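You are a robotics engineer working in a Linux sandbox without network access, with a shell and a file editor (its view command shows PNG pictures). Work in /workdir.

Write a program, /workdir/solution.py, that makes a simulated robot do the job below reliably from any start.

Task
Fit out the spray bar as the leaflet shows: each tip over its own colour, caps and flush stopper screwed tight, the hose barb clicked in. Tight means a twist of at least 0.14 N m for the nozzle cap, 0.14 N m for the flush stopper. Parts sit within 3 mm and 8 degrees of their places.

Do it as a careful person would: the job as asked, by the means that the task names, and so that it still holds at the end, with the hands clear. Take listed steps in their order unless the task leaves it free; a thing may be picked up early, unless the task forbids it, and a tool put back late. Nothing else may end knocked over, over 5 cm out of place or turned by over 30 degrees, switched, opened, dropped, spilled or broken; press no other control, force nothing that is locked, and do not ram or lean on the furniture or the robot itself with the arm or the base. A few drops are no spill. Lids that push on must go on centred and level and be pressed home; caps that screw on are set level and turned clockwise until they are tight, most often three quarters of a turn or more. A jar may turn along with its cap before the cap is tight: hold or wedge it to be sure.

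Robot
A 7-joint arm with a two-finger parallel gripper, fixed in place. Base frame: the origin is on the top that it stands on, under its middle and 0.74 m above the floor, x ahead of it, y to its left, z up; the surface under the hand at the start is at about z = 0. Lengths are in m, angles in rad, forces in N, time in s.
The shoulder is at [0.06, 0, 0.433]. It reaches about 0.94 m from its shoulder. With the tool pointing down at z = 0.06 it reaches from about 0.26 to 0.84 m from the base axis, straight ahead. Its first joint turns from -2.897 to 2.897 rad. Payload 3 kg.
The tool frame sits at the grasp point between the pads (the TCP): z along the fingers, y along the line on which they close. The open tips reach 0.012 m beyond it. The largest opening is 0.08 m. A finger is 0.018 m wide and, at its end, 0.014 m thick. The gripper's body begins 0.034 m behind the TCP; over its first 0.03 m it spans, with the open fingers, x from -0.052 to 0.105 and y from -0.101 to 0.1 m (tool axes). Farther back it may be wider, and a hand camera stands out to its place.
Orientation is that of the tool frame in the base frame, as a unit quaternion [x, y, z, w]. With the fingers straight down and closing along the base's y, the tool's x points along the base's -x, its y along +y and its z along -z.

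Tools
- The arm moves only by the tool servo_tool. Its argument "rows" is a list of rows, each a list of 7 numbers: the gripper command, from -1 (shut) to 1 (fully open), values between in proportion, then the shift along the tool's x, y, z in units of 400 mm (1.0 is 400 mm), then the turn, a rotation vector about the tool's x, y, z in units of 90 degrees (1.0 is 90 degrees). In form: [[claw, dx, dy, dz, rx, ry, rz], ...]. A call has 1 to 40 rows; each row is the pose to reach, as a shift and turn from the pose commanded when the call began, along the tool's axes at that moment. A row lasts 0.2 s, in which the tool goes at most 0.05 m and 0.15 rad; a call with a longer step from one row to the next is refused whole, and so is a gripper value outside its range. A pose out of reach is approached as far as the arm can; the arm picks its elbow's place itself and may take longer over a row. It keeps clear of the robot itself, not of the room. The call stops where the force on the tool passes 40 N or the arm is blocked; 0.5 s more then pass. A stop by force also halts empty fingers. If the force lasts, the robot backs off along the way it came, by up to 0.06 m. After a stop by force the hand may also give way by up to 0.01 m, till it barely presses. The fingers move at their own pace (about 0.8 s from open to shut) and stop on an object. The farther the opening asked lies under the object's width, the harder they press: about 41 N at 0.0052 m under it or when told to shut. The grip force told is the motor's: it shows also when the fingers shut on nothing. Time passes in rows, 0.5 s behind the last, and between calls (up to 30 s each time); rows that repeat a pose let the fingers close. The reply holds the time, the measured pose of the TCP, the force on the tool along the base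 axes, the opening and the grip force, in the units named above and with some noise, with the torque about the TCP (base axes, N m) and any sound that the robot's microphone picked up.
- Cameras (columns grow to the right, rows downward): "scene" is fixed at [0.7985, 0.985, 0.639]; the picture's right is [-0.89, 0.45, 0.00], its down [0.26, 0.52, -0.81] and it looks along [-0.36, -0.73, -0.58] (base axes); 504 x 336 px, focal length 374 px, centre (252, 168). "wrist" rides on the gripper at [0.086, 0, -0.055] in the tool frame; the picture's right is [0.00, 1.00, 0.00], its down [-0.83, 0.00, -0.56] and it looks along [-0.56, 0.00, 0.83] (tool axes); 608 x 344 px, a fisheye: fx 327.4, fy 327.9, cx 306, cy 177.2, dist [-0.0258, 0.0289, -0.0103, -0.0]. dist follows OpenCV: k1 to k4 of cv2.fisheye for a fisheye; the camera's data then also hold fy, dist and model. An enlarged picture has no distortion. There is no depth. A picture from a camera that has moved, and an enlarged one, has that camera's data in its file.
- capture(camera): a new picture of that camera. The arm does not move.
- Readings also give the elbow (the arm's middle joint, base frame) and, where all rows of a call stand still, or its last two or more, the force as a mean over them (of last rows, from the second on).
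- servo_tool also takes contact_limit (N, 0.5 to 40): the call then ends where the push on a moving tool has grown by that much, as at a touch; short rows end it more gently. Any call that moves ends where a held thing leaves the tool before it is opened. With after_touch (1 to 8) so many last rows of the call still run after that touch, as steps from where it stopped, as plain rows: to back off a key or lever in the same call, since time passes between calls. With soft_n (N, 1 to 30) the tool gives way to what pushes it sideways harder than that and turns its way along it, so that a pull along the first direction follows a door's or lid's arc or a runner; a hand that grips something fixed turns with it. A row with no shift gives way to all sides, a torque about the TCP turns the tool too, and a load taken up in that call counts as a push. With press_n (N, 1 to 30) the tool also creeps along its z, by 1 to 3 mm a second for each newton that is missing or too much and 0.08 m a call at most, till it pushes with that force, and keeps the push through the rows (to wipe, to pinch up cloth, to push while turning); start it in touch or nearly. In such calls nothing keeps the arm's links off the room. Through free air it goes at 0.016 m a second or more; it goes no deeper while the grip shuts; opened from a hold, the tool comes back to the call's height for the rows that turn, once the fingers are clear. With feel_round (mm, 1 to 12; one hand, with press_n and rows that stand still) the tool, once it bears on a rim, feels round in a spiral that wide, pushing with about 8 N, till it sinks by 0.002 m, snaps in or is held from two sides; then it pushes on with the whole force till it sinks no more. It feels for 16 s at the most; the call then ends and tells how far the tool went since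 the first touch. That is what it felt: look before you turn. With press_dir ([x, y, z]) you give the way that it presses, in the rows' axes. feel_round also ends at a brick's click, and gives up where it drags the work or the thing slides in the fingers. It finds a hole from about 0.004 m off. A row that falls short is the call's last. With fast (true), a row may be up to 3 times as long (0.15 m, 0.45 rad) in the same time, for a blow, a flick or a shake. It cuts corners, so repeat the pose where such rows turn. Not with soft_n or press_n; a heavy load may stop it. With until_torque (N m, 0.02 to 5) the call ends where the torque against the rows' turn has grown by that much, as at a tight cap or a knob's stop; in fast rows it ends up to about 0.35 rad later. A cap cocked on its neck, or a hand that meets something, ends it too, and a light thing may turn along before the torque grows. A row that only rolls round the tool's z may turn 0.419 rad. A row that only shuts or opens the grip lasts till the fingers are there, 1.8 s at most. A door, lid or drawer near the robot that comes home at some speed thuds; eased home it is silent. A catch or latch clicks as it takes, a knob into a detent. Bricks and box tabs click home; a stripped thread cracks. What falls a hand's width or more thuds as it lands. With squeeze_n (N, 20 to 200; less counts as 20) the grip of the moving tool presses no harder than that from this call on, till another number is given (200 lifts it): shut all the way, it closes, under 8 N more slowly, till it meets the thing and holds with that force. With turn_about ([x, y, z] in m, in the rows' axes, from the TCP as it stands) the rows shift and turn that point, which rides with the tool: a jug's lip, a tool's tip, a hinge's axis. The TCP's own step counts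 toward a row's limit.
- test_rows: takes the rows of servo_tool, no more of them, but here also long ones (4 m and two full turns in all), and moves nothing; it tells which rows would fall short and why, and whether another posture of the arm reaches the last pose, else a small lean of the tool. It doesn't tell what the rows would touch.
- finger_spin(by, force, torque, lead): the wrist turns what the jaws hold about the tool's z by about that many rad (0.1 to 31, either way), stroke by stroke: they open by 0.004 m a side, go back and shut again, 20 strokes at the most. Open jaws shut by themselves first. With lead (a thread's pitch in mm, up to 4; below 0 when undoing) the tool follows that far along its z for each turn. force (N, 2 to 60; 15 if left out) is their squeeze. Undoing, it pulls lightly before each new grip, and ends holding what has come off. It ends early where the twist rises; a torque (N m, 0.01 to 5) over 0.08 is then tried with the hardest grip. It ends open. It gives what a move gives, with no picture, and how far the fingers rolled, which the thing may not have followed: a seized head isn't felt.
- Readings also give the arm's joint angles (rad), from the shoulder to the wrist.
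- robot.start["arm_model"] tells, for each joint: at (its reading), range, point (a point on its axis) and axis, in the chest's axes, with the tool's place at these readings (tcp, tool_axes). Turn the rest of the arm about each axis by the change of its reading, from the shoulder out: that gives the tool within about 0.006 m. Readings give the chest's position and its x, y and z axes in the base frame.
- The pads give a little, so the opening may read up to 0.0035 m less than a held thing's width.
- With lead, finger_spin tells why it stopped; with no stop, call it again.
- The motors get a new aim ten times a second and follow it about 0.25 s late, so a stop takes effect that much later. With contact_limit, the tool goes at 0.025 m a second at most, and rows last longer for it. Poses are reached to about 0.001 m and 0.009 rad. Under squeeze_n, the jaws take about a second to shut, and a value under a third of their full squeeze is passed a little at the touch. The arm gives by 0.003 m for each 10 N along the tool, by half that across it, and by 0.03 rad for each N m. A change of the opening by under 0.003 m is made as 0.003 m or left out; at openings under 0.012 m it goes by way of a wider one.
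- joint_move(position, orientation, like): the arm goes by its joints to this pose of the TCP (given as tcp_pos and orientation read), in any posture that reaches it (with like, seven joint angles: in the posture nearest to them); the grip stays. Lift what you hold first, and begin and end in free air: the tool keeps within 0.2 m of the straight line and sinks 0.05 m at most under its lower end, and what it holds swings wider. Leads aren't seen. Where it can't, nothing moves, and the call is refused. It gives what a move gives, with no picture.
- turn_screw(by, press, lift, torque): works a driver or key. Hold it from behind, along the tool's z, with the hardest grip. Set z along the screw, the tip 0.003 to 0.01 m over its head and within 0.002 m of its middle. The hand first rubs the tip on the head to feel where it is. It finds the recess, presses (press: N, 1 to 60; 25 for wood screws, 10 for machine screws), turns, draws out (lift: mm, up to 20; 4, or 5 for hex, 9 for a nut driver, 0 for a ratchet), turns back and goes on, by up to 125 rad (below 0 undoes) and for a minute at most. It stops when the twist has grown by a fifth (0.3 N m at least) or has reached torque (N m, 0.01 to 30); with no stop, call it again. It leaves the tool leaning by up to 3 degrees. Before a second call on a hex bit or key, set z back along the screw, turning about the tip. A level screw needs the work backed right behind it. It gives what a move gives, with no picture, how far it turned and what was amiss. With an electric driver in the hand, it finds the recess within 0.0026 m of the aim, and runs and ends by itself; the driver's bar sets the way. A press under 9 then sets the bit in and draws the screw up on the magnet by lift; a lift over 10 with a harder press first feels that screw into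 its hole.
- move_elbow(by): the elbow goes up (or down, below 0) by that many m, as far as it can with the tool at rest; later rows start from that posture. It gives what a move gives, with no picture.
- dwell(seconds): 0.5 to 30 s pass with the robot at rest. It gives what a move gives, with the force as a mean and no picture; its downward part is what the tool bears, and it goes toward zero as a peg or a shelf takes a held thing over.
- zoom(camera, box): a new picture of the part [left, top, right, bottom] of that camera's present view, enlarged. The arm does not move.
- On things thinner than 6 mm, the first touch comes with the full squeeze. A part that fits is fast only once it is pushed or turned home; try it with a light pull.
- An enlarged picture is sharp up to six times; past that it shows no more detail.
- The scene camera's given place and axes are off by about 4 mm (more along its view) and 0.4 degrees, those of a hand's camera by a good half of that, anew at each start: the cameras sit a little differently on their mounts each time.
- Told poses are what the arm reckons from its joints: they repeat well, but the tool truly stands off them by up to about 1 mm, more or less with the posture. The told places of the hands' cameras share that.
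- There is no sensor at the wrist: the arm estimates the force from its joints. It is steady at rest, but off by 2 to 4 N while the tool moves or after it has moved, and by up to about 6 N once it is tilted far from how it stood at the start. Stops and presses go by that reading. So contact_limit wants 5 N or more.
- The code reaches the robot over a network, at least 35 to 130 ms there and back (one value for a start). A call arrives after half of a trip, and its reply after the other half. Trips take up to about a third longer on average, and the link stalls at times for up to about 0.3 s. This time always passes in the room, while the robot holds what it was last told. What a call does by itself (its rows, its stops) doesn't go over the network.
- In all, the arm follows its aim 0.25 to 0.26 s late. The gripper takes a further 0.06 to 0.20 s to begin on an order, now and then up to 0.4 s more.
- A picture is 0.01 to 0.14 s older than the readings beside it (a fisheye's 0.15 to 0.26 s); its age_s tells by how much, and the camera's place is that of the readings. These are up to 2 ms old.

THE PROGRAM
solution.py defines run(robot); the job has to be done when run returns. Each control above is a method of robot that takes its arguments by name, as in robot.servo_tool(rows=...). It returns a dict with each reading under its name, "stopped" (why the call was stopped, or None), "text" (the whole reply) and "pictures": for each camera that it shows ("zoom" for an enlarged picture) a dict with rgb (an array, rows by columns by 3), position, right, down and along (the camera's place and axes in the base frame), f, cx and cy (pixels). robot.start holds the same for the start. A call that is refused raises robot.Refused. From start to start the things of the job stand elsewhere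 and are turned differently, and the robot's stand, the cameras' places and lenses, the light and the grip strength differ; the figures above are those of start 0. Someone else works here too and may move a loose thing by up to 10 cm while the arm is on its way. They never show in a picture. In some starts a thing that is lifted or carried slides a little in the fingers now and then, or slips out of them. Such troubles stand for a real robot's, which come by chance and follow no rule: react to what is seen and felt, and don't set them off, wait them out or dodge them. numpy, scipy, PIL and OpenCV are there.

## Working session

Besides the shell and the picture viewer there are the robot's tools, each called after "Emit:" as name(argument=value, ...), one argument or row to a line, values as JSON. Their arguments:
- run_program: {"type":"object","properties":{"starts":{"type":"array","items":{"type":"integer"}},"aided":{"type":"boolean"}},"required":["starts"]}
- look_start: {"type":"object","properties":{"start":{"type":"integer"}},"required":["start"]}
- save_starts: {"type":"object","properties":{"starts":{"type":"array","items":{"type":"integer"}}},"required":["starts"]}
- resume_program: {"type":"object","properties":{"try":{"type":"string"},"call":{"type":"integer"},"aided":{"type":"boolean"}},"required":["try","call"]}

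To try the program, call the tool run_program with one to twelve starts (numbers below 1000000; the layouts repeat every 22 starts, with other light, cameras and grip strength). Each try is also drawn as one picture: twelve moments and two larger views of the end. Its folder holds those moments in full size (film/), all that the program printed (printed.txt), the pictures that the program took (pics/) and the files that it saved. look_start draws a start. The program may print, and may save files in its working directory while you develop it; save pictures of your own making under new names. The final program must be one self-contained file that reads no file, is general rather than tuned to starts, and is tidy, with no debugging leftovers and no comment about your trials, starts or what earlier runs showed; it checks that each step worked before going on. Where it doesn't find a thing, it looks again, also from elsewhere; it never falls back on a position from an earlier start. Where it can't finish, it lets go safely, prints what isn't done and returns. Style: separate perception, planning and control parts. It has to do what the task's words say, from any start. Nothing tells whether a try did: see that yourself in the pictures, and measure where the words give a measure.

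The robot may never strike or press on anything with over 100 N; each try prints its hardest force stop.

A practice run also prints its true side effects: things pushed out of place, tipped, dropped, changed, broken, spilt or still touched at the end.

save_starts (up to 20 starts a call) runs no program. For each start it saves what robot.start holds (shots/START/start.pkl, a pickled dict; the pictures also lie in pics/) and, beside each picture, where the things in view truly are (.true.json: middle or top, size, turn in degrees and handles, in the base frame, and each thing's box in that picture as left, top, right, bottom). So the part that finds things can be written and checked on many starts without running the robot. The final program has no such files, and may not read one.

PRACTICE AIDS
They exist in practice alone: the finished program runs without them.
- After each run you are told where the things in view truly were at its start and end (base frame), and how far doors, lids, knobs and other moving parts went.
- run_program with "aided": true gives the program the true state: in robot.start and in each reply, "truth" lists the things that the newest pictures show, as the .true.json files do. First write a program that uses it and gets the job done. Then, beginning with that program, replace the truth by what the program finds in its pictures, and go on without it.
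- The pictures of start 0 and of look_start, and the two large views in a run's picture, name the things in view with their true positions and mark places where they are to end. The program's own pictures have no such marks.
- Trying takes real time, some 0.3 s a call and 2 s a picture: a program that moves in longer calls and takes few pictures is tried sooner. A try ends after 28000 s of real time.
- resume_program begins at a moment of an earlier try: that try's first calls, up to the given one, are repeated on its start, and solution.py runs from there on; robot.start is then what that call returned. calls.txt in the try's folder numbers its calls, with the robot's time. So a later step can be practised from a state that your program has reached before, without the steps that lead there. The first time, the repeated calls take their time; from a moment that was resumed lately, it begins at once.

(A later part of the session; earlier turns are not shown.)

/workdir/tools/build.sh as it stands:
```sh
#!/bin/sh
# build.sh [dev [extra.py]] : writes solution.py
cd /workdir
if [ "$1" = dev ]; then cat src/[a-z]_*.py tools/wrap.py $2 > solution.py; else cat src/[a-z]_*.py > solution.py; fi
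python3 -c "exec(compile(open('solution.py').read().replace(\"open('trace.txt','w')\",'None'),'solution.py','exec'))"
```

```bash
cd /workdir && cat src/g_arm.py
```

```text
# ---------------------------------------------------------------------------- control

class Setback(Exception):
    """A step went wrong, but another look and another try may mend it."""


class DeadEnd(Exception):
    """The job can't go on."""


class Arm:
    """Moves the arm and the fingers, and keeps the newest reading."""

    SHORT = "the arm fell short"

    def __init__(self, robot):
        self.robot, self.reading = robot, robot.start
        self.kinematics = Kinematics(robot.start)
        self.claw = 1.0
        self.load = None                         # the part that was taken, in the tool's frame
        self.lost = False                        # whether it is known to have fallen out
        self.offsets = np.zeros(7)               # how far the joints truly stand off their readings
        self._aim = tool_pose(robot.start)

    @property
    def error(self):
        return self.kinematics.errors([self.posture], self.offsets)[0]

    @property
    def pose(self):
        return self.error @ tool_pose(self.reading)

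    @property
    def aim(self):
        """The pose last commanded, from which rows are reckoned."""
        return self.error @ self._aim

    @property
    def posture(self):
        return np.array(self.reading["joint angles"])

    @property
    def gap(self):
        return self.reading["finger_gap"]

    @property
    def holding(self):
        return self.load is not None and self.gap > MM and not self.lost

    @property
    def heard(self):
        return "heard:" in self.reading["text"]

    def _take(self, reading, aim):
        self.reading = reading
        self.lost |= self.load is not None and "left the tool" in reading["text"]
        distance, angle = aim.gap_to(tool_pose(reading))
        self._aim = aim if distance < 1.4 * MM and angle < 0.016 and not reading["stopped"] else tool_pose(reading)
        return reading["stopped"] or (self.SHORT if distance > 8 * MM or angle > 0.06 else None)

    def _rows(self, steps):
        return [[self.claw, *row] for row in (np.asarray(steps, float) / np.repeat([0.4, np.pi / 2], 3)).tolist()]

    def _steps(self, poses):
        back = self.aim.inverse()
        return [[*step.p, *rotvec_of(step.R)] for step in (back @ pose for pose in poses)]

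    def servo(self, steps, **options):
        """Runs rows of a shift (m) and a turn (rad) in the tool's axes; tells why they stopped short, if they did."""
        aim = self._aim @ Pose(np.array(steps[-1][:3], float), turn(steps[-1][3:]))
        return self._take(self.robot.servo_tool(rows=self._rows(steps), **options), aim)

    def follow(self, poses, **options):
        for first in range(0, len(poses), 40):
            if stopped := self.servo(self._steps(poses[first:first + 40]), **options):
                return stopped
        return None

    def can_follow(self, poses):
        return not poses or "fall short" not in self.robot.test_rows(rows=self._rows(self._steps(poses)))["text"]

    def move(self, goal, pace=0.012, **options):
        """Goes straight to the pose, by pace metres in a row."""
        return self.follow(line(self.aim, goal, pace), **options)

    def feel_along(self, poses, slow=0.008, force=7):
        """Goes through the poses, the last slow metres creeping, and stops at a touch. Tells how far short it stayed."""
        goal, way = poses[-1], poses[-1].p - poses[-2].p
        near = goal.shifted(-min(slow, np.linalg.norm(way)) * unit(way))
        stops = [self.aim, *poses[:-1], near]
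        path = [pose for a, b in zip(stops, stops[1:]) for pose in line(a, b, 5 * MM) + [b]]
        stopped = self.follow(path + [near, *line(near, goal, 1.5 * MM)], contact_limit=force)
        return goal.gap_to(self.pose)[0] if stopped else 0.0

    def open(self, gap):
        claw, self.load, self.lost = float(np.clip(gap / 0.04 - 1, -0.99, 1)), None, False
        if abs(claw - self.claw) > 0.03 or self.claw == -1:
            self.claw = claw
            self.servo([np.zeros(6)])

    def grip(self, squeeze=200):
        self.claw = -1.0
        self.servo([np.zeros(6)], squeeze_n=squeeze)

    def pinch(self, gap):
        """Closes on a soft part no further than to this opening."""
        for _ in range(3):
            self.open(gap)
            self.servo([np.zeros(6)] * 2)
            if abs(self.gap - gap) < 0.9 * MM:
                break
            self.open(gap + 8 * MM)

    def swing(self, posture):
        """Goes to the posture by a joint move."""
        p, R = (x[0] for x in self.kinematics.forward(posture)[:2])
        try:
            return self._take(self.robot.joint_move(position=p.tolist(), orientation=Rotation.from_matrix(R).as_quat().tolist(),
                                                    like=posture.tolist()), Pose(p, R))
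        except self.robot.Refused:
            return self.steer(posture)

    def steer(self, posture):
        """Takes the tool along the path that it has on the straight line of the joints to the posture."""
        p, R = self.kinematics.forward(np.linspace(self.posture, posture, 31))[:2]
        strides = max(np.linalg.norm(np.diff(p, axis=0), axis=1).max() / 0.025, np.linalg.norm(rotvec_of(R[1:] @ R[:-1].transpose(0, 2, 1)), axis=1).max() / 0.11)
        poses = list(map(Pose, *self.kinematics.forward(np.linspace(self.posture, posture, int(30 * strides) + 2)[1:])[:2]))
        return next(filter(None, (self.follow(poses[k:k + 25]) for k in range(0, len(poses), 25))), None)

    def travel(self, legs):
        """Goes a route's legs; tells why it stopped short, if it did."""
        return next(filter(None, (self.steer(posture) if steered else self.swing(posture) for posture, steered in legs)), None)


class Scout:
    """Takes the hand about the room, takes pictures, and keeps the site up to date."""

    def __init__(self, robot):
        self.robot, self.arm, self.eye, self.site = robot, Arm(robot), Eye(robot.start), Site()
        self.surveys = []

    def planner(self, without=None):
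        return Planner(self.arm.kinematics, room_of(self.site, without), self.arm.posture, self.site.misses)

    def go(self, ways):
        """Takes the hand to the beginning of the first of the ways that it can get to, and returns that way."""
        load = self.arm.load
        for way in itertools.islice(ways, 6):
            route = self.planner().route(way.posture, self.arm.gap if load else way.gap, load)
            if route is None:
                continue
            if not load:
                self.arm.open(way.gap)
            stopped = self.arm.travel(route)
            if not stopped and self.arm.can_follow(way.poses[1:]):
                return way
            if stopped not in (None, Arm.SHORT):
                raise Setback(f"stopped on the way: {stopped}")
        raise Setback("no free way leads there")

    def picture(self, box):
        time.sleep(0.3)
        return View(self.robot.zoom(camera="wrist", box=box)["pictures"]["zoom"], self.arm.pose, self.arm.gap, self.eye)

    def snap(self, target, half):
        return self.picture(self.eye.box(self.arm.pose, target, half))

    def look_at(self, target, distance, tilt, half, unlike=(), **options):
        """A view of what lies within half of the target, from another side than the views in unlike."""
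        rays = [target - view.camera.p for view in unlike]
        gap = 0.08 if half > 0.1 or options.get("aside") else self.arm.gap
        self.go(self.planner().viewpoints(self.eye, target, distance, tilt, gap, rays, **options))
        return self.snap(target, half)

    def explore(self):
        """Finds the bar, the leaflet and the parts, and learns where the camera truly sits."""
        self.arm.move(self.arm.pose.shifted(max(0.42 - self.arm.pose.p[2], 0) * UP), 0.03)
        overviews = self.find_bar()
        self.surveys = [self.survey(along, -0.02, 0.46) for along in (0, 0.28, -0.26)]
        self.site.leaflet = find_leaflet(overviews + self.surveys, self.site.bar) or self.site.leaflet
        self.gauge_ports(overviews + self.surveys)
        self.read_knobs()
        self.site.racks = {rack: pose for rack in RACKS if (pose := find_rack(self.surveys, self.site.bar, rack))}
        for view in self.surveys:
            self.site.take_in(view)

    def find_bar(self):
        views, (width, height) = [], self.eye.frame.tolist()
        for azimuth in np.radians((0, 50, -50, 100, -100)):
            R = tool_axes(azimuth + np.pi, -angle_between(self.eye.told.axis, UP))
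            self.go(self.planner().sift([Way([Pose(0.45 * flat(azimuth) + 0.62 * UP - R @ self.eye.told.p, R)], 0.01, 0)]))
            views += [self.picture([left, 0, left + height, height]) for left in (0, width - height)]
            self.eye.learn_table(views)
            bar = find_bar(views)
            leaflet = bar and find_leaflet(views, bar)
            if leaflet:
                break
        if bar is None:
            raise DeadEnd("the spray bar can't be found")
        self.site.bar, self.site.leaflet = bar, leaflet
        return views

    def survey(self, along, across, distance, unlike=()):
        """A wide view from above of a place in the bar's frame."""
        return self.look_at(self.site.bar.pose.apply([along, across, 0]), distance, 15 * bool(unlike), distance, unlike, leeway=15)

    def gauge_ports(self, wide_views):
        """Calibrates on the pads, and on the empty bores seen from all sides, at several distances and all over the picture."""
        site, views, sightings = self.site, [], []
        plan = zip(itertools.cycle((NOZZLES[1], NOZZLES[0], FLUSH, NOZZLES[1], NOZZLES[2], INLET)), itertools.cycle((0.22, 0.17, 0.15, 0.15, 0.24)),
                   itertools.cycle(((0, (0,)), (20, (0,)), (-20, (0,)), (15, (90, -90)))))
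        for port, distance, (aside, rolls) in itertools.islice(plan, 24):
            earlier = views[-2:] + [s.view for s in sightings if s.port is port]
            try:
                views.append(self.look_at(site.bar.mouth(port), distance, 30, 0.03, earlier, aside=aside, rolls=rolls, leeway=10))
            except Setback:
                continue
            place = find_bore(views[-1], site.bar, port, 15 * MM if len(sightings) < 3 else 5 * MM)
            if place is None:
                continue
            sightings.append(Sighting(port, views[-1], self.arm.posture, place))
            marks = [mark for view in wide_views for mark in find_pads(view)] if len(sightings) > 6 else []
            self.eye.mount, offsets, site.bar, misfit = calibrate(self.eye, self.arm.kinematics, site.bar, sightings, marks)
            if len(sightings) > 5 and misfit.max() > MM:
                del sightings[misfit.argmax()]
            elif len(sightings) >= 16:
                break
        if len(sightings) < 7:
            raise DeadEnd("the bar's ports can't be made out")
        self.eye.mount, self.arm.offsets, site.bar, _ = calibrate(self.eye, self.arm.kinematics, site.bar, sightings, marks)

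    def read_knobs(self):
        bar = self.site.bar
        for port in NOZZLES:
            knob = bar.pose.apply(KNOB + [port.along * MM, 0, 0])
            bar.paints[port] = read_knob(self.surveys, bar, port) or read_knob([self.look_at(knob, 0.2, 10, 0.04)], bar, port)
            if bar.paints[port] is None:
                raise DeadEnd(f"the colour of the {port.name} can't be told")

    def scan(self, place):
        self.site.take_in(self.look_at(place * [1, 1, 0], 0.36, 0, 0.36, leeway=15))

    def find(self, kind):
        """A loose part of the kind, seen closely from two sides. Looks further and further afield for it."""
        refuted = []
        stations = ((along, across) for across in (0.14, -0.13, 0.01, 0.3) for along in (0, 0.22, -0.22, 0.44, -0.44))
        for _ in range(40):
            guesses = [thing for thing in self.site.loose
                       if thing.kind is kind and sum(np.linalg.norm(thing.middle - place) < 0.012 for place in refuted) < 2]
            if guesses:
                guess = max(guesses, key=lambda thing: thing.match)
                if thing := self.examine(guess):
                    return thing
                refuted.append(guess.middle)
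                self.scan(guess.middle)
            elif station := next(stations, None):
                with contextlib.suppress(Setback):
                    self.site.take_in(self.survey(*station, 0.34), kind)
            else:
                break
        raise DeadEnd(f"no {kind.name} can be found")

    def examine(self, guess):
        """The part that lies about where the guess does, or None."""
        site, kind, views, thing = self.site, guess.kind, [], guess
        site.forget(guess)
        while len(views) < 2 or (len(views) < 3 and thing.match < 0.7):
            views.append(self.look_at(thing.middle, 0.17, 25, 0.06, views))
            place = thing.middle * [1, 1, 0] + np.clip(thing.floor, site.bar.level, None) * UP
            thing = identify(views, kind, place, site.fixtures, 0.02 if len(views) == 1 else 0.012)
            if thing is None or thing.match < 0.4:
                return None
        for view in views:
            site.take_in(view)
        if thing.match < 0.58:
            return None
        drop = min(thing.floor - site.floors(thing), key=abs)
        if abs(drop) < 2.4 * MM:
            settled = Thing(kind, thing.pose.shifted(-drop * UP))
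            thing = Thing(kind, fit(views, settled, (MM, MM, 0.03 * MM, 0.003, 0.003, 0.05), others=site.fixtures, reach=1.5 * MM).pose, thing.match)
        site.loose = [other for other in site.loose if np.linalg.norm(other.middle - thing.middle) > kind.size] + [thing]
        return thing
```

```bash
cd /workdir && tools/build.sh dev && wc -l solution.py && cat tools/wrap.py | head -70
```

```text
2294 solution.py


# ======================= development only: tracing
import pickle as _pk, functools as _ft
np.set_printoptions(precision=4, suppress=True, linewidth=200)
_LOG=[]; _T0=time.time(); _S={}; _TR=open('trace.txt','w')
def _p(*a):
    print(*a,file=_TR,flush=True)
def _d(x):
    if isinstance(x,Thing):
        return '<%s %s fl%.1f tilt%.0f yaw%.0f m%.2f>'%(x.kind.name,np.round(x.middle*1000,1),x.floor*1000,np.degrees(angle_between(x.pose.axis,UP)),np.degrees(heading(x.pose.R[:,0] if abs(x.pose.axis[2])>0.9 else x.pose.axis)),x.match)
    if isinstance(x,Way):
        R=x.poses[-1].R; return '<way %s c%.1f pitch%.0f yaw%.0f n%d gap%.0f>'%(np.round(x.poses[-1].p*1000,1),x.cost,-np.degrees(np.arcsin(R[2,0])),np.degrees(heading(np.cross(R[:,1],UP))),len(x.poses),x.gap*1000)
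    if isinstance(x,(Kind,Port)): return x.name
    if isinstance(x,Pose): return str(np.round(x.p*1000,1))
    if isinstance(x,View): return '<view %d>'%getattr(x,'n',-1)
    if isinstance(x,(float,np.floating)): return '%.4f'%x
    if isinstance(x,(list,tuple)): return '['+' '.join(map(_d,x[:3]))+']' if len(x)<6 else '[%d]'%len(x)
    return str(x)[:60] if isinstance(x,(int,str,bool,type(None),np.ndarray)) else type(x).__name__
def _wrap(owner,name,show=True):
    f=getattr(owner,name) if not isinstance(owner,dict) else owner[name]
    @_ft.wraps(f)
    def g(*a,**k):
        t=time.time(); args=' '.join(_d(x) for x in a[(0 if isinstance(owner,dict) else 1):])
        if show is None: _p('>>',name,args)
        try: r=f(*a,**k)
        except Exception as e:
            _p('  !',name,type(e).__name__,e); raise
        if show: _p('  ',name,args,'->',_d(r),'(%.1fs)'%(time.time()-t))
        return r
    owner.__setitem__(name,g) if isinstance(owner,dict) else setattr(owner,name,g)
_KEYS=('clock','tcp_pos','orientation','wrist_force','moment','finger_gap','finger_force','joint angles','elbow','chest position','chest axes','joints allow','truth','mean force','stops so far')
class _Robot:
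    def __init__(s,r): s.r=r; s.start=r.start; s.Refused=r.Refused; s.n=0; s.truth=r.start.get('truth')
    def __getattr__(s,name):
        def f(**k):
            s.n+=1; t=time.time()
            try: l=getattr(s.r,name)(**k)
            except s.Refused as e: _p('   #%d'%s.n,name,'REFUSED',e); raise
            if name=='test_rows':
                if 'every row' not in l['text']: _p('     #%d'%s.n,l['text'][:150])
                return l
            if name=='zoom': s.truth=l.get('truth'); return l
            x=[y[:110] for y in l['text'].split('\n') if not y.startswith(_KEYS)]
            if x: _S.setdefault('sounds',[]).append(x)
            _p('     #%d'%s.n,name[:5],len(k.get('rows',[])),{a:b for a,b in k.items() if a not in('rows','position','orientation','like')} or '','t%.0f'%l['clock'],np.round(np.array(l['tcp_pos'])*1000,1),'F',l['wrist_force'],'Mz',l['moment'][2],'gap',round(l['finger_gap']*1000,1),'q7',l['joint angles'][6],
               'qerr%.2f'%np.abs(np.array(k['like'])-l['joint angles']).max() if 'like' in k else '',x or '','(%.1fs)'%(time.time()-t))
            return l
        return f
_pic=Scout.picture
def _picture(self,box):
    v=_pic(self,box); v.n=len(_LOG); _S['scout']=self
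    _LOG.append(dict(jpg=cv2.imencode('.png',v.rgb)[1],f=v.f,c=v.centre,tool=(v.tool.p,v.tool.R),gap=v.gap,call=self.robot.n,truth=self.robot.truth,q=self.arm.posture,
        loose=[(t.kind.name,t.pose.p,t.pose.R,t.match) for t in self.site.loose],fitted=[(t.kind.name,t.pose.p,t.pose.R,t.match) for t in self.site.fitted]))
    tr=self.robot.truth or []
    c=v.on_level(v.frame/2,0.03); near=[t for t in tr if 'leaflet' not in t['name'] and np.linalg.norm(v.project(np.array(t['centre']))-v.frame/2)<130] if v.f>900 else []
    _p('     #%d'%self.robot.n,'view',v.n,*['TRUE %s %s tilt%s yaw%s z%s'%(t['name'],t['centre'],t['tilt'],t['yaw'],t.get('foot_top_z')) for t in near])
    return v
Scout.picture=_picture
_fih=fit_in_hand
def fit_in_hand(view,load):
    t=time.time(); r=_fih(view,load); _LOG[view.n]['load']=[(x.kind.name,x.pose.p,x.pose.R,x.match) for x in(load,r)]
    _p('   in hand',_d(Thing(r.kind,view.tool@r.pose,r.match)),'moved',np.round((r.middle-load.middle)*1000,1),np.round(np.degrees(rotvec_of(r.pose.R@load.pose.R.T)),1),'(%.1fs)'%(time.time()-t)); return r
_fit=fit
def fit(views,thing,*a,**k):
    r=_fit(views,thing,*a,**k)
    if _sys._getframe(1).f_code.co_name in('pick','sits_right'): _p('   fit',_d(views),_d(r),'moved',np.round((r.middle-thing.middle)*1000,1))
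    return r
import sys as _sys
_cal=calibrate
```

Emit:
run_program(
  starts=[209,210,211,212,213,214,215,216,217,218,219],
  aided=true,
)

```text
start 209: the program ran to its end; ended at 1256 s after 649 calls; force stops 0; side effects: none; picture: runs/046_start209/film.png
truly, at the start (base frame, m): nozzle strainer middle [0.758, -0.177, 0.017], turned 71.0 degrees; rubber seal middle [0.82, -0.045, 0.017], turned -180.0 degrees; nozzle strainer middle [0.755, 0.019, 0.017], turned 35.0 degrees; rubber seal middle [0.77, -0.045, 0.017], turned -180.0 degrees; purple nozzle tip middle [0.22, -0.161, 0.008], turned -95.0 degrees; nozzle strainer middle [0.609, -0.001, 0.017], turned 90.0 degrees; rubber seal middle [0.72, -0.045, 0.017], turned -180.0 degrees; nozzle cap middle [0.317, 0.057, 0.01], turned -175.0 degrees; nozzle cap middle [0.277, -0.219, 0.01], turned 4.0 degrees; nozzle cap middle [0.21, -0.256, 0.01], turned 27.0 degrees; hose barb middle [0.333, -0.168, 0.009], turned -27.0 degrees; flush stopper middle [0.447, 0.068, 0.008], turned -117.0 degrees
truly, at the end (base frame, m): green nozzle tip middle [0.54, -0.065, 0.09], turned 164.0 degrees; purple nozzle tip middle [0.45, -0.065, 0.09], turned 69.0 degrees; yellow nozzle tip middle [0.36, -0.065, 0.09], turned -176.0 degrees; nozzle cap middle [0.36, -0.065, 0.078], turned 15.0 degrees; nozzle cap middle [0.54, -0.065, 0.078], turned 15.0 degrees; nozzle cap middle [0.45, -0.065, 0.078], turned 29.0 degrees; hose barb middle [0.618, -0.065, 0.071], turned 33.0 degrees; flush stopper middle [0.282, -0.065, 0.067], turned 0.0 degrees; orange nozzle tip middle [0.137, -0.115, 0.019], turned 180.0 degrees; leaflet middle [0.443, -0.41, 0.133], turned 179.0 degrees
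The spray bar is fitted out.
real 1651 s views 121

start 210: the program ran to its end; ended at 1506 s after 733 calls; force stops 0; side effects: none; picture: runs/046_start210/film.png
truly, at the start (base frame, m): nozzle strainer middle [0.474, -0.673, 0.022], turned -43.0 degrees; rubber seal middle [0.548, -0.682, 0.017], turned 135.0 degrees; nozzle strainer middle [0.303, -0.576, 0.017], turned -64.0 degrees; rubber seal middle [0.513, -0.647, 0.017], turned 135.0 degrees; nozzle strainer middle [0.546, -0.46, 0.017], turned -143.0 degrees; rubber seal middle [0.478, -0.611, 0.017], turned 135.0 degrees; nozzle cap middle [0.251, -0.224, 0.01], turned 170.0 degrees; nozzle cap middle [0.142, -0.39, 0.01], turned -38.0 degrees; nozzle cap middle [-0.009, -0.332, 0.01], turned 118.0 degrees; hose barb middle [0.256, -0.468, 0.009], turned -79.0 degrees; flush stopper middle [0.259, -0.384, 0.008], turned 53.0 degrees
truly, at the end (base frame, m): green nozzle tip middle [0.336, -0.498, 0.09], turned -167.0 degrees; purple nozzle tip middle [0.273, -0.435, 0.09], turned -82.0 degrees; yellow nozzle tip middle [0.209, -0.372, 0.09], turned 90.0 degrees; nozzle cap middle [0.209, -0.371, 0.078], turned -135.0 degrees; nozzle cap middle [0.336, -0.498, 0.078], turned -30.0 degrees; nozzle cap middle [0.272, -0.435, 0.078], turned 166.0 degrees; hose barb middle [0.391, -0.554, 0.071], turned -54.0 degrees; flush stopper middle [0.154, -0.316, 0.067], turned 120.0 degrees; orange nozzle tip middle [0.016, -0.249, 0.019], turned 135.0 degrees; leaflet middle [0.149, -0.748, 0.133], turned 133.0 degrees
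strainer, first nozzle: it slipped out of the fingers
purple tip, middle nozzle: stopped on the way: stopped in row 14: the held thing left the tool; the commanded pose is now the measured one
hose barb, IN: it slipped out of the fingers
hose barb, IN: stopped on the way: the held thing left the tool; the commanded pose is now the measured one
flush stopper, FLUSH: stopped on the way: stopped in row 14: the held thing left the tool; the commanded pose is now the measured one
The spray bar is fitted out.
real 2118 s views 152

start 211: the program ran to its end; ended at 1208 s after 612 calls; force stops 0; side effects: none; picture: runs/046_start211/film.png
truly, at the start (base frame, m): nozzle strainer middle [0.862, -0.213, 0.017], turned 60.0 degrees; rubber seal middle [0.77, -0.195, 0.017], turned -180.0 degrees; green nozzle tip middle [0.216, -0.178, 0.008], turned 91.0 degrees; nozzle strainer middle [0.489, -0.153, 0.017], turned -69.0 degrees; rubber seal middle [0.72, -0.195, 0.017], turned -180.0 degrees; purple nozzle tip middle [0.298, -0.134, 0.008], turned -54.0 degrees; nozzle strainer middle [0.442, -0.337, 0.022], turned -104.0 degrees; rubber seal middle [0.67, -0.195, 0.017], turned -180.0 degrees; yellow nozzle tip middle [0.336, -0.251, 0.008], turned 176.0 degrees; nozzle cap middle [0.208, -0.296, 0.01], turned -61.0 degrees; nozzle cap middle [0.29, -0.353, 0.01], turned -42.0 degrees; nozzle cap middle [0.16, -0.39, 0.01], turned -60.0 degrees; hose barb middle [0.289, -0.264, 0.009], turned -91.0 degrees; flush stopper middle [0.425, -0.176, 0.008], turned -107.0 degrees
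truly, at the end (base frame, m): green nozzle tip middle [0.49, -0.215, 0.09], turned 33.0 degrees; purple nozzle tip middle [0.4, -0.215, 0.09], turned -55.0 degrees; yellow nozzle tip middle [0.31, -0.215, 0.09], turned 177.0 degrees; nozzle cap middle [0.49, -0.215, 0.078], turned -30.0 degrees; nozzle cap middle [0.4, -0.215, 0.078], turned -29.0 degrees; nozzle cap middle [0.31, -0.215, 0.078], turned -45.0 degrees; hose barb middle [0.568, -0.215, 0.071], turned -60.0 degrees; flush stopper middle [0.232, -0.215, 0.067], turned 165.0 degrees; orange nozzle tip middle [0.087, -0.265, 0.019], turned 180.0 degrees; leaflet middle [0.5, -0.546, 0.133], turned -179.0 degrees
The spray bar is fitted out.
real 1685 s views 120

start 212: the program ran to its end; ended at 1130 s after 589 calls; force stops 0; side effects: none; picture: runs/046_start212/film.png
truly, at the start (base frame, m): nozzle strainer middle [0.75, 0.306, 0.017], turned -142.0 degrees; rubber seal middle [0.647, 0.583, 0.017], turned -135.0 degrees; green nozzle tip middle [0.445, 0.175, 0.008], turned 7.0 degrees; nozzle strainer middle [0.677, 0.364, 0.017], turned 133.0 degrees; rubber seal middle [0.612, 0.548, 0.017], turned -135.0 degrees; purple nozzle tip middle [0.189, -0.074, 0.008], turned 89.0 degrees; nozzle strainer middle [0.594, 0.265, 0.017], turned 134.0 degrees; rubber seal middle [0.576, 0.513, 0.017], turned -135.0 degrees; yellow nozzle tip middle [0.392, 0.044, 0.008], turned 37.0 degrees; nozzle cap middle [0.216, 0.288, 0.01], turned 131.0 degrees; nozzle cap middle [0.306, 0.019, 0.01], turned 112.0 degrees; nozzle cap middle [0.234, 0.209, 0.01], turned 30.0 degrees; hose barb middle [0.291, 0.314, 0.009], turned 85.0 degrees; flush stopper middle [0.386, 0.478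, 0.008], turned -127.0 degrees
truly, at the end (base frame, m): green nozzle tip middle [0.464, 0.371, 0.09], turned 48.0 degrees; purple nozzle tip middle [0.4, 0.307, 0.09], turned 90.0 degrees; yellow nozzle tip middle [0.336, 0.244, 0.09], turned 87.0 degrees; nozzle cap middle [0.4, 0.308, 0.078], turned 90.0 degrees; nozzle cap middle [0.336, 0.244, 0.078], turned 166.0 degrees; nozzle cap middle [0.463, 0.371, 0.078], turned -73.0 degrees; hose barb middle [0.518, 0.426, 0.071], turned -60.0 degrees; flush stopper middle [0.281, 0.189, 0.067], turned -180.0 degrees; orange nozzle tip middle [0.214, 0.051, 0.019], turned -135.0 degrees; leaflet middle [0.588, 0.057, 0.133], turned -133.0 degrees
The spray bar is fitted out.
real 1584 s views 120

start 213: the program ran to its end; ended at 1217 s after 617 calls; force stops 0; side effects: none; picture: runs/046_start213/film.png
truly, at the start (base frame, m): nozzle strainer middle [0.644, 0.207, 0.017], turned 57.0 degrees; rubber seal middle [0.647, 0.371, 0.017], turned -135.0 degrees; green nozzle tip middle [0.373, -0.084, 0.008], turned -111.0 degrees; nozzle strainer middle [0.573, 0.219, 0.017], turned -59.0 degrees; rubber seal middle [0.612, 0.336, 0.017], turned -135.0 degrees; purple nozzle tip middle [0.294, -0.248, 0.008], turned 134.0 degrees; nozzle strainer middle [0.746, 0.407, 0.017], turned 5.0 degrees; nozzle cap middle [0.24, 0.157, 0.01], turned -11.0 degrees; nozzle cap middle [0.315, -0.105, 0.01], turned 104.0 degrees; hose barb middle [0.427, 0.373, 0.009], turned -82.0 degrees; flush stopper middle [0.363, 0.168, 0.008], turned 168.0 degrees
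truly, at the end (base frame, m): green nozzle tip middle [0.463, 0.159, 0.09], turned -82.0 degrees; purple nozzle tip middle [0.399, 0.095, 0.09], turned 166.0 degrees; yellow nozzle tip middle [0.336, 0.032, 0.09], turned -60.0 degrees; nozzle cap middle [0.336, 0.032, 0.078], turned -15.0 degrees; nozzle cap middle [0.4, 0.095, 0.078], turned 30.0 degrees; nozzle cap middle [0.463, 0.159, 0.078], turned 107.0 degrees; hose barb middle [0.518, 0.214, 0.071], turned 121.0 degrees; flush stopper middle [0.281, -0.023, 0.067], turned -180.0 degrees; orange nozzle tip middle [0.214, -0.161, 0.019], turned -135.0 degrees; leaflet middle [0.576, -0.083, 0.133], turned -136.0 degrees
flush stopper, FLUSH: no free way leads there
The spray bar is fitted out.
real 1768 s views 118

start 214: the program ran to its end; ended at 1130 s after 598 calls; force stops 0; side effects: none; picture: runs/046_start214/film.png
truly, at the start (base frame, m): nozzle strainer middle [0.647, 0.539, 0.017], turned -5.0 degrees; rubber seal middle [0.718, 0.442, 0.017], turned -135.0 degrees; green nozzle tip middle [0.277, 0.038, 0.008], turned -162.0 degrees; nozzle strainer middle [0.741, 0.352, 0.022], turned -117.0 degrees; rubber seal middle [0.682, 0.406, 0.017], turned -135.0 degrees; purple nozzle tip middle [0.39, -0.156, 0.008], turned 100.0 degrees; nozzle strainer middle [0.614, 0.329, 0.017], turned -154.0 degrees; rubber seal middle [0.647, 0.371, 0.017], turned -135.0 degrees; yellow nozzle tip middle [0.433, 0.056, 0.008], turned -7.0 degrees; nozzle cap middle [0.464, -0.059, 0.01], turned -88.0 degrees; nozzle cap middle [0.303, 0.2, 0.01], turned -59.0 degrees; nozzle cap middle [0.311, -0.163, 0.01], turned 141.0 degrees; hose barb middle [0.244, 0.082, 0.009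], turned -62.0 degrees; flush stopper middle [0.353, -0.005, 0.008], turned -13.0 degrees; leaflet middle [0.611, -0.153, 0.133], turned -144.0 degrees; orange nozzle tip middle [0.284, -0.091, 0.019], turned -135.0 degrees
truly, at the end (base frame, m): green nozzle tip middle [0.534, 0.229, 0.09], turned 20.0 degrees; purple nozzle tip middle [0.47, 0.167, 0.09], turned 130.0 degrees; yellow nozzle tip middle [0.407, 0.102, 0.09], turned -8.0 degrees; nozzle cap middle [0.407, 0.102, 0.078], turned -60.0 degrees; nozzle cap middle [0.47, 0.166, 0.078], turned -60.0 degrees; nozzle cap middle [0.534, 0.23, 0.078], turned 165.0 degrees; hose barb middle [0.589, 0.285, 0.071], turned 175.0 degrees; flush stopper middle [0.351, 0.047, 0.067], turned 165.0 degrees; orange nozzle tip middle [0.284, -0.091, 0.019], turned -135.0 degrees; leaflet middle [0.611, -0.153, 0.133], turned -144.0 degrees
The spray bar is fitted out.
real 1606 s views 116

start 215: the program did not end by itself; ended at 157 s after 73 calls; force stops 0; side effects: none; picture: runs/046_start215/film.png
truly, at the start (base frame, m): nozzle strainer middle [0.855, 0.194, 0.017], turned 138.0 degrees; rubber seal middle [0.718, 0.442, 0.017], turned -135.0 degrees; green nozzle tip middle [0.456, 0.054, 0.008], turned 150.0 degrees; nozzle strainer middle [0.646, 0.229, 0.017], turned -58.0 degrees; rubber seal middle [0.682, 0.406, 0.017], turned -135.0 degrees; purple nozzle tip middle [0.247, -0.178, 0.008], turned -139.0 degrees; nozzle strainer middle [0.529, 0.491, 0.017], turned 117.0 degrees; rubber seal middle [0.647, 0.371, 0.017], turned -135.0 degrees; yellow nozzle tip middle [0.291, 0.09, 0.008], turned 166.0 degrees; nozzle cap middle [0.413, 0.149, 0.01], turned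 44.0 degrees; nozzle cap middle [0.394, 0.019, 0.01], turned -45.0 degrees; nozzle cap middle [0.323, 0.138, 0.01], turned 84.0 degrees; hose barb middle [0.477, 0.412, 0.009], turned -73.0 degrees; flush stopper middle [0.391, -0.088, 0.008], turned 21.0 degrees
truly, at the end (base frame, m): nozzle strainer middle [0.855, 0.194, 0.017], turned 138.0 degrees; rubber seal middle [0.718, 0.442, 0.017], turned -135.0 degrees; green nozzle tip middle [0.456, 0.054, 0.008], turned 150.0 degrees; nozzle strainer middle [0.646, 0.229, 0.017], turned -58.0 degrees; rubber seal middle [0.682, 0.406, 0.017], turned -135.0 degrees; nozzle strainer middle [0.529, 0.491, 0.017], turned 117.0 degrees; rubber seal middle [0.647, 0.371, 0.017], turned -135.0 degrees; yellow nozzle tip middle [0.291, 0.09, 0.008], turned 166.0 degrees; nozzle cap middle [0.413, 0.149, 0.01], turned 44.0 degrees; nozzle cap middle [0.394, 0.019, 0.01], turned -45.0 degrees; nozzle cap middle [0.323, 0.138, 0.01], turned 84.0 degrees; hose barb middle [0.477, 0.412, 0.009], turned -73.0 degrees; flush stopper middle [0.391, -0.088, 0.008], turned 21.0 degrees; orange nozzle tip middle [0.284, -0.091, 0.019], turned -135.0 degrees; leaflet middle [0.72, -0.067, 0.133], turned -133.0 degrees

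start 216: the program did not end by itself; ended at 145 s after 66 calls; force stops 0; side effects: none; picture: runs/046_start216/film.png
truly, at the start (base frame, m): nozzle strainer middle [0.622, -0.103, 0.017], turned -124.0 degrees; rubber seal middle [0.87, -0.195, 0.017], turned -180.0 degrees; green nozzle tip middle [0.286, -0.093, 0.008], turned 74.0 degrees; nozzle strainer middle [0.627, -0.02, 0.017], turned -58.0 degrees; rubber seal middle [0.82, -0.195, 0.017], turned -180.0 degrees; purple nozzle tip middle [0.284, -0.215, 0.008], turned 20.0 degrees; nozzle strainer middle [0.815, -0.047, 0.017], turned -159.0 degrees; rubber seal middle [0.77, -0.195, 0.017], turned -180.0 degrees; yellow nozzle tip middle [0.121, -0.275, 0.013], turned -125.0 degrees; nozzle cap middle [0.3, -0.384, 0.01], turned 5.0 degrees; nozzle cap middle [0.231, -0.404, 0.01], turned 77.0 degrees; nozzle cap middle [0.398, -0.379, 0.01], turned 67.0 degrees; hose barb middle [0.273, -0.163, 0.009], turned 39.0 degrees; flush stopper middle [0.431, -0.262, 0.008], turned -81.0 degrees; orange nozzle tip middle [0.187, -0.265, 0.019], turned 180.0 degrees; leaflet middle [0.495, -0.548, 0.133], turned 174.0 degrees
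truly, at the end (base frame, m): nozzle strainer middle [0.622, -0.103, 0.017], turned -124.0 degrees; rubber seal middle [0.87, -0.195, 0.017], turned -180.0 degrees; green nozzle tip middle [0.286, -0.093, 0.008], turned 74.0 degrees; nozzle strainer middle [0.627, -0.02, 0.017], turned -58.0 degrees; rubber seal middle [0.82, -0.195, 0.017], turned -180.0 degrees; nozzle strainer middle [0.815, -0.047, 0.017], turned -159.0 degrees; rubber seal middle [0.77, -0.195, 0.017], turned -180.0 degrees; hose barb middle [0.273, -0.163, 0.009], turned 39.0 degrees; flush stopper middle [0.431, -0.262, 0.008], turned -81.0 degrees; leaflet middle [0.495, -0.548, 0.133], turned 174.0 degrees

start 217: the program did not end by itself; ended at 134 s after 61 calls; force stops 0; side effects: none; picture: runs/046_start217/film.png
truly, at the start (base frame, m): nozzle strainer middle [0.718, 0.271, 0.017], turned -101.0 degrees; rubber seal middle [0.647, 0.442, 0.017], turned -135.0 degrees; green nozzle tip middle [0.217, -0.166, 0.008], turned 75.0 degrees; nozzle strainer middle [0.409, 0.217, 0.017], turned -16.0 degrees; rubber seal middle [0.612, 0.406, 0.017], turned -135.0 degrees; purple nozzle tip middle [0.137, -0.232, 0.008], turned 40.0 degrees; nozzle strainer middle [0.748, 0.479, 0.017], turned -137.0 degrees; rubber seal middle [0.576, 0.371, 0.017], turned -135.0 degrees; yellow nozzle tip middle [0.402, -0.015, 0.008], turned 127.0 degrees; nozzle cap middle [0.253, 0.147, 0.01], turned 106.0 degrees; nozzle cap middle [0.299, 0.194, 0.01], turned -145.0 degrees; nozzle cap middle [0.361, 0.062, 0.01], turned -70.0 degrees; hose barb middle [0.339, -0.062, 0.009], turned -82.0 degrees; flush stopper middle [0.425, 0.125, 0.008], turned -97.0 degrees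; leaflet middle [0.675, -0.035, 0.133], turned -129.0 degrees; orange nozzle tip middle [0.214, -0.091, 0.019], turned -135.0 degrees
truly, at the end (base frame, m): green nozzle tip middle [0.217, -0.166, 0.008], turned 75.0 degrees; nozzle strainer middle [0.409, 0.217, 0.017], turned -16.0 degrees; purple nozzle tip middle [0.137, -0.232, 0.008], turned 40.0 degrees; nozzle strainer middle [0.748, 0.479, 0.017], turned -137.0 degrees; yellow nozzle tip middle [0.402, -0.015, 0.008], turned 127.0 degrees; nozzle cap middle [0.253, 0.147, 0.01], turned 106.0 degrees; nozzle cap middle [0.299, 0.194, 0.01], turned -145.0 degrees; nozzle cap middle [0.361, 0.062, 0.01], turned -70.0 degrees; hose barb middle [0.339, -0.062, 0.009], turned -82.0 degrees; flush stopper middle [0.425, 0.125, 0.008], turned -97.0 degrees; leaflet middle [0.675, -0.035, 0.133], turned -129.0 degrees; orange nozzle tip middle [0.214, -0.091, 0.019], turned -135.0 degrees

start 218: the program ran to its end; ended at 1210 s after 598 calls; force stops 0; side effects: none; picture: runs/046_start218/film.png
truly, at the start (base frame, m): nozzle strainer middle [0.731, 0.272, 0.017], turned 162.0 degrees; rubber seal middle [0.753, 0.477, 0.017], turned -135.0 degrees; green nozzle tip middle [0.551, 0.018, 0.008], turned -169.0 degrees; nozzle strainer middle [0.538, 0.435, 0.017], turned 92.0 degrees; rubber seal middle [0.718, 0.442, 0.017], turned -135.0 degrees; purple nozzle tip middle [0.358, -0.168, 0.008], turned -153.0 degrees; nozzle strainer middle [0.683, 0.223, 0.017], turned 169.0 degrees; rubber seal middle [0.682, 0.406, 0.017], turned -135.0 degrees; yellow nozzle tip middle [0.304, 0.055, 0.008], turned -78.0 degrees; nozzle cap middle [0.475, 0.111, 0.01], turned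 11.0 degrees; nozzle cap middle [0.363, 0.227, 0.01], turned -114.0 degrees; nozzle cap middle [0.195, -0.029, 0.01], turned -13.0 degrees; hose barb middle [0.42, -0.065, 0.009], turned 142.0 degrees; flush stopper middle [0.536, 0.362, 0.008], turned 16.0 degrees; leaflet middle [0.721, 0.002, 0.133], turned -135.0 degrees; orange nozzle tip middle [0.32, -0.055, 0.019], turned -135.0 degrees
truly, at the end (base frame, m): green nozzle tip middle [0.57, 0.265, 0.09], turned -121.0 degrees; purple nozzle tip middle [0.505, 0.202, 0.09], turned -123.0 degrees; yellow nozzle tip middle [0.442, 0.138, 0.09], turned -8.0 degrees; nozzle cap middle [0.506, 0.201, 0.078], turned 0.0 degrees; nozzle cap middle [0.569, 0.265, 0.078], turned -131.0 degrees; nozzle cap middle [0.442, 0.138, 0.078], turned -45.0 degrees; hose barb middle [0.624, 0.32, 0.071], turned 136.0 degrees; flush stopper middle [0.387, 0.083, 0.067], turned -180.0 degrees; orange nozzle tip middle [0.32, -0.055, 0.019], turned -135.0 degrees; leaflet middle [0.721, 0.002, 0.133], turned -135.0 degrees
cap, third nozzle: the fingers missed it
The spray bar is fitted out.
real 1737 s views 124

start 219: the program ran to its end; ended at 1182 s after 589 calls; force stops 0; side effects: none; picture: runs/046_start219/film.png
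truly, at the start (base frame, m): nozzle strainer middle [0.849, 0.238, 0.017], turned -27.0 degrees; green nozzle tip middle [0.291, 0.151, 0.008], turned 87.0 degrees; nozzle strainer middle [0.489, 0.303, 0.017], turned -19.0 degrees; purple nozzle tip middle [0.318, 0.054, 0.008], turned -22.0 degrees; nozzle strainer middle [0.698, 0.218, 0.017], turned -88.0 degrees; yellow nozzle tip middle [0.397, 0.023, 0.008], turned 125.0 degrees; nozzle cap middle [0.509, 0.047, 0.01], turned 101.0 degrees; nozzle cap middle [0.46, 0.213, 0.01], turned 124.0 degrees; nozzle cap middle [0.367, 0.269, 0.01], turned 61.0 degrees; hose barb middle [0.515, 0.34, 0.009], turned 115.0 degrees; flush stopper middle [0.659, 0.13, 0.008], turned 83.0 degrees
truly, at the end (base frame, m): purple nozzle tip middle [0.505, 0.202, 0.09], turned 115.0 degrees; yellow nozzle tip middle [0.442, 0.138, 0.09], turned 156.0 degrees; nozzle cap middle [0.506, 0.201, 0.078], turned 120.0 degrees; nozzle cap middle [0.569, 0.265, 0.078], turned 91.0 degrees; nozzle cap middle [0.442, 0.138, 0.078], turned 15.0 degrees; hose barb middle [0.624, 0.32, 0.071], turned -45.0 degrees; flush stopper middle [0.387, 0.083, 0.067], turned -180.0 degrees; orange nozzle tip middle [0.32, -0.055, 0.019], turned -135.0 degrees; leaflet middle [0.745, -0.015, 0.133], turned -139.0 degrees
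The spray bar is fitted out.
real 1695 s views 118
```

```bash
cd /workdir; for s in 215 216 217; do echo == $s; ls -la runs/046_start$s | head -12; cat runs/046_start$s/printed.txt | tail -5; tail -5 runs/046_start$s/trace.txt | cut -c1-200; tail -3 runs/046_start$s/calls.txt | cut -c1-200; done
```

```text
== 215
total 1708
drwxr-xr-x   4 agent agent    4096 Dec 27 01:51 .
drwxr-xr-x 148 agent agent    4096 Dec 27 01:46 ..
-rw-r--r--   1 agent agent    1410 Jan  1  1970 calls.txt
drwxr-xr-x   2 agent agent    4096 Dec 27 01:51 film
-rw-r--r--   1 agent agent 1585316 Jan  1  1970 film.png
drwxr-xr-x   2 agent agent    4096 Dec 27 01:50 pics
-rw-r--r--   1 agent agent       0 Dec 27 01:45 printed.txt
-rw-r--r--   1 agent agent  120800 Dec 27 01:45 solution.py
-rw-r--r--   1 agent agent   12756 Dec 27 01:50 trace.txt
     #72 servo 5  t157 [411.8  76.9  97. ] F [-1.0, 1.1, 0.9] Mz 0.31 gap 79.5 q7 -1.628   (1.7s)
   steer dq [-0.04  0.42  0.03 -0.08  0.15 -0.33 -0.16] qoff 0.10 
   go [30] -> <way [411.8  77.4  97.1] c0.8 pitch3 yaw100 n1 gap80> (14.4s)
     #73 view 21
   examine <seal [408.8  91.3  12. ] fl10.5 tilt0 yaw-1 m0.72> -> None (18.6s)
71 155.3 s joint_move
72 156.8 s servo_tool
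73 157.2 s zoom
== 216
total 1580
drwxr-xr-x   4 agent agent    4096 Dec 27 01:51 .
drwxr-xr-x 148 agent agent    4096 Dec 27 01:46 ..
-rw-r--r--   1 agent agent    1248 Jan  1  1970 calls.txt
drwxr-xr-x   2 agent agent    4096 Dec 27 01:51 film
-rw-r--r--   1 agent agent 1456384 Jan  1  1970 film.png
drwxr-xr-x   2 agent agent    4096 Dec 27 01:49 pics
-rw-r--r--   1 agent agent       0 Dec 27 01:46 printed.txt
-rw-r--r--   1 agent agent  120800 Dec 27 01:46 solution.py
-rw-r--r--   1 agent agent   12560 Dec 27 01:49 trace.txt
     #66 view 23
   take_in <view 21> -> None (0.6s)
   take_in <view 22> -> None (1.3s)
   take_in <view 23> -> None (1.1s)
   examine <seal [ 696.2 -221.2   11.5] fl10.1 tilt0 yaw-1 m0.72> -> None (34.4s)
64 142.4 s joint_move
65 144.6 s servo_tool
66 145.0 s zoom
== 217
total 1516
drwxr-xr-x   4 agent agent    4096 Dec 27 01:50 .
drwxr-xr-x 148 agent agent    4096 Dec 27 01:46 ..
-rw-r--r--   1 agent agent    1156 Jan  1  1970 calls.txt
drwxr-xr-x   2 agent agent    4096 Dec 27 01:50 film
-rw-r--r--   1 agent agent 1396626 Jan  1  1970 film.png
drwxr-xr-x   2 agent agent    4096 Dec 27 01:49 pics
-rw-r--r--   1 agent agent       0 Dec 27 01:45 printed.txt
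-rw-r--r--   1 agent agent  120800 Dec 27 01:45 solution.py
-rw-r--r--   1 agent agent   11338 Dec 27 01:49 trace.txt
   loose <cap [361.4  61.2  10.8] fl0.8 tilt0 yaw110 m0.92> [-0.101 -0.047]
   loose <cap [252.9 146.6  11.1] fl1.1 tilt0 yaw106 m0.92> [-0.117  0.09 ]
   loose <hose barb [339.7 -61.9   7.7] fl-1.3 tilt90 yaw-82 m0.93> [-0.203 -0.119]
   loose <flush stopper [425.  124.6   8.9] fl0.2 tilt114 yaw176 m0.73> [-0.011 -0.048]
>> clear_bar 
59 129.8 s zoom
60 134.0 s joint_move
61 134.4 s zoom
```

```bash
cd /workdir && sed -n 70,200p tools/wrap.py; free -m; df -h /workdir /tmp | cat; du -sh runs
```

```text
_cal=calibrate
def calibrate(eye,kin,bar,S,M):
    mount,o,b,res=out=_cal(eye,kin,bar,S,M); m=eye.told.inverse()@mount; a=np.round(heading(b.pose.R[:,0])/(np.pi/4))*np.pi/4
    _p('   calib',len(S),len(M),'bar',np.round(b.pose.p@turn(a*UP)*1000,1),'%.2f'%np.degrees(heading(b.pose.R[:,0])),'mount',np.round(m.p*1000,1),np.round(rotvec_of(m.R)*1000,1),'joints',np.round(o*1000,1),'res %.2f %.2f'%(1000*np.sqrt(np.mean(res**2)),1000*res.max())); return out
for _n in('seal_state','sits_right','find_bar','find_leaflet','find_rack'): _wrap(globals(),_n)
for _n in('go','examine'): _wrap(Scout,_n)
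_wrap(Site,'take_in'); _wrap(Arm,'feel_along')
for _n in('clear_bar','do','pick','put','lay_down','screw_down','press_home','drag','check_seat','check_seal','pat_down'): _wrap(Fitter,_n,None)
_wrap(Scout,'scan',None); _wrap(Fitter,'twist')
_steer=Arm.steer
def steer(self,q):
    a=self.posture; r=_steer(self,q); _p('   steer dq',np.round(q-a,2),'qoff %.2f'%np.abs(self.posture-q).max(),r or ''); return r
Arm.steer=steer
_ex=Scout.explore
def _explore(self):
    _ex(self)
    for t in self.site.loose: _p('   loose',_d(t),np.round(self.site.bar.pose.local(t.middle)[:2],3))
Scout.explore=_explore
_MAXSET=12; _print=print
def print(*a,**k):
    _print(*a,**k)
    if _sys._getframe(1).f_code.co_name=='work':
        _p('>> setback',*a); _S['setbacks']=_S.get('setbacks',0)+1
        if _S['setbacks']>_MAXSET: raise DeadEnd('dev abort')
_run=run
def run(robot):
    try: _run(_Robot(robot))
    finally:
        sc=_S.get('scout'); print('real %.0f s'%(time.time()-_T0),'views',len(_LOG))
        if sc and sc.site.bar:
            P=lambda p:p and (p.p,p.R)
            _pk.dump(dict(views=_LOG,start=robot.start,mount=P(sc.eye.mount),table=sc.eye.table,bar=P(sc.site.bar.pose),joints=sc.arm.offsets,leaflet=P(sc.site.leaflet),racks=[P(sc.site.racks.get(k)) for k in RACKS]),open('log.pkl','wb'))
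               total        used        free      shared  buff/cache   available
Mem:            3984         305        3746          13         113        3679
Swap:              0           0           0
Filesystem      Size  Used Avail Use% Mounted on
/dev/vda        252G   13G   69G  16% /
/dev/vda        252G   13G   69G  16% /
11G	runs
```

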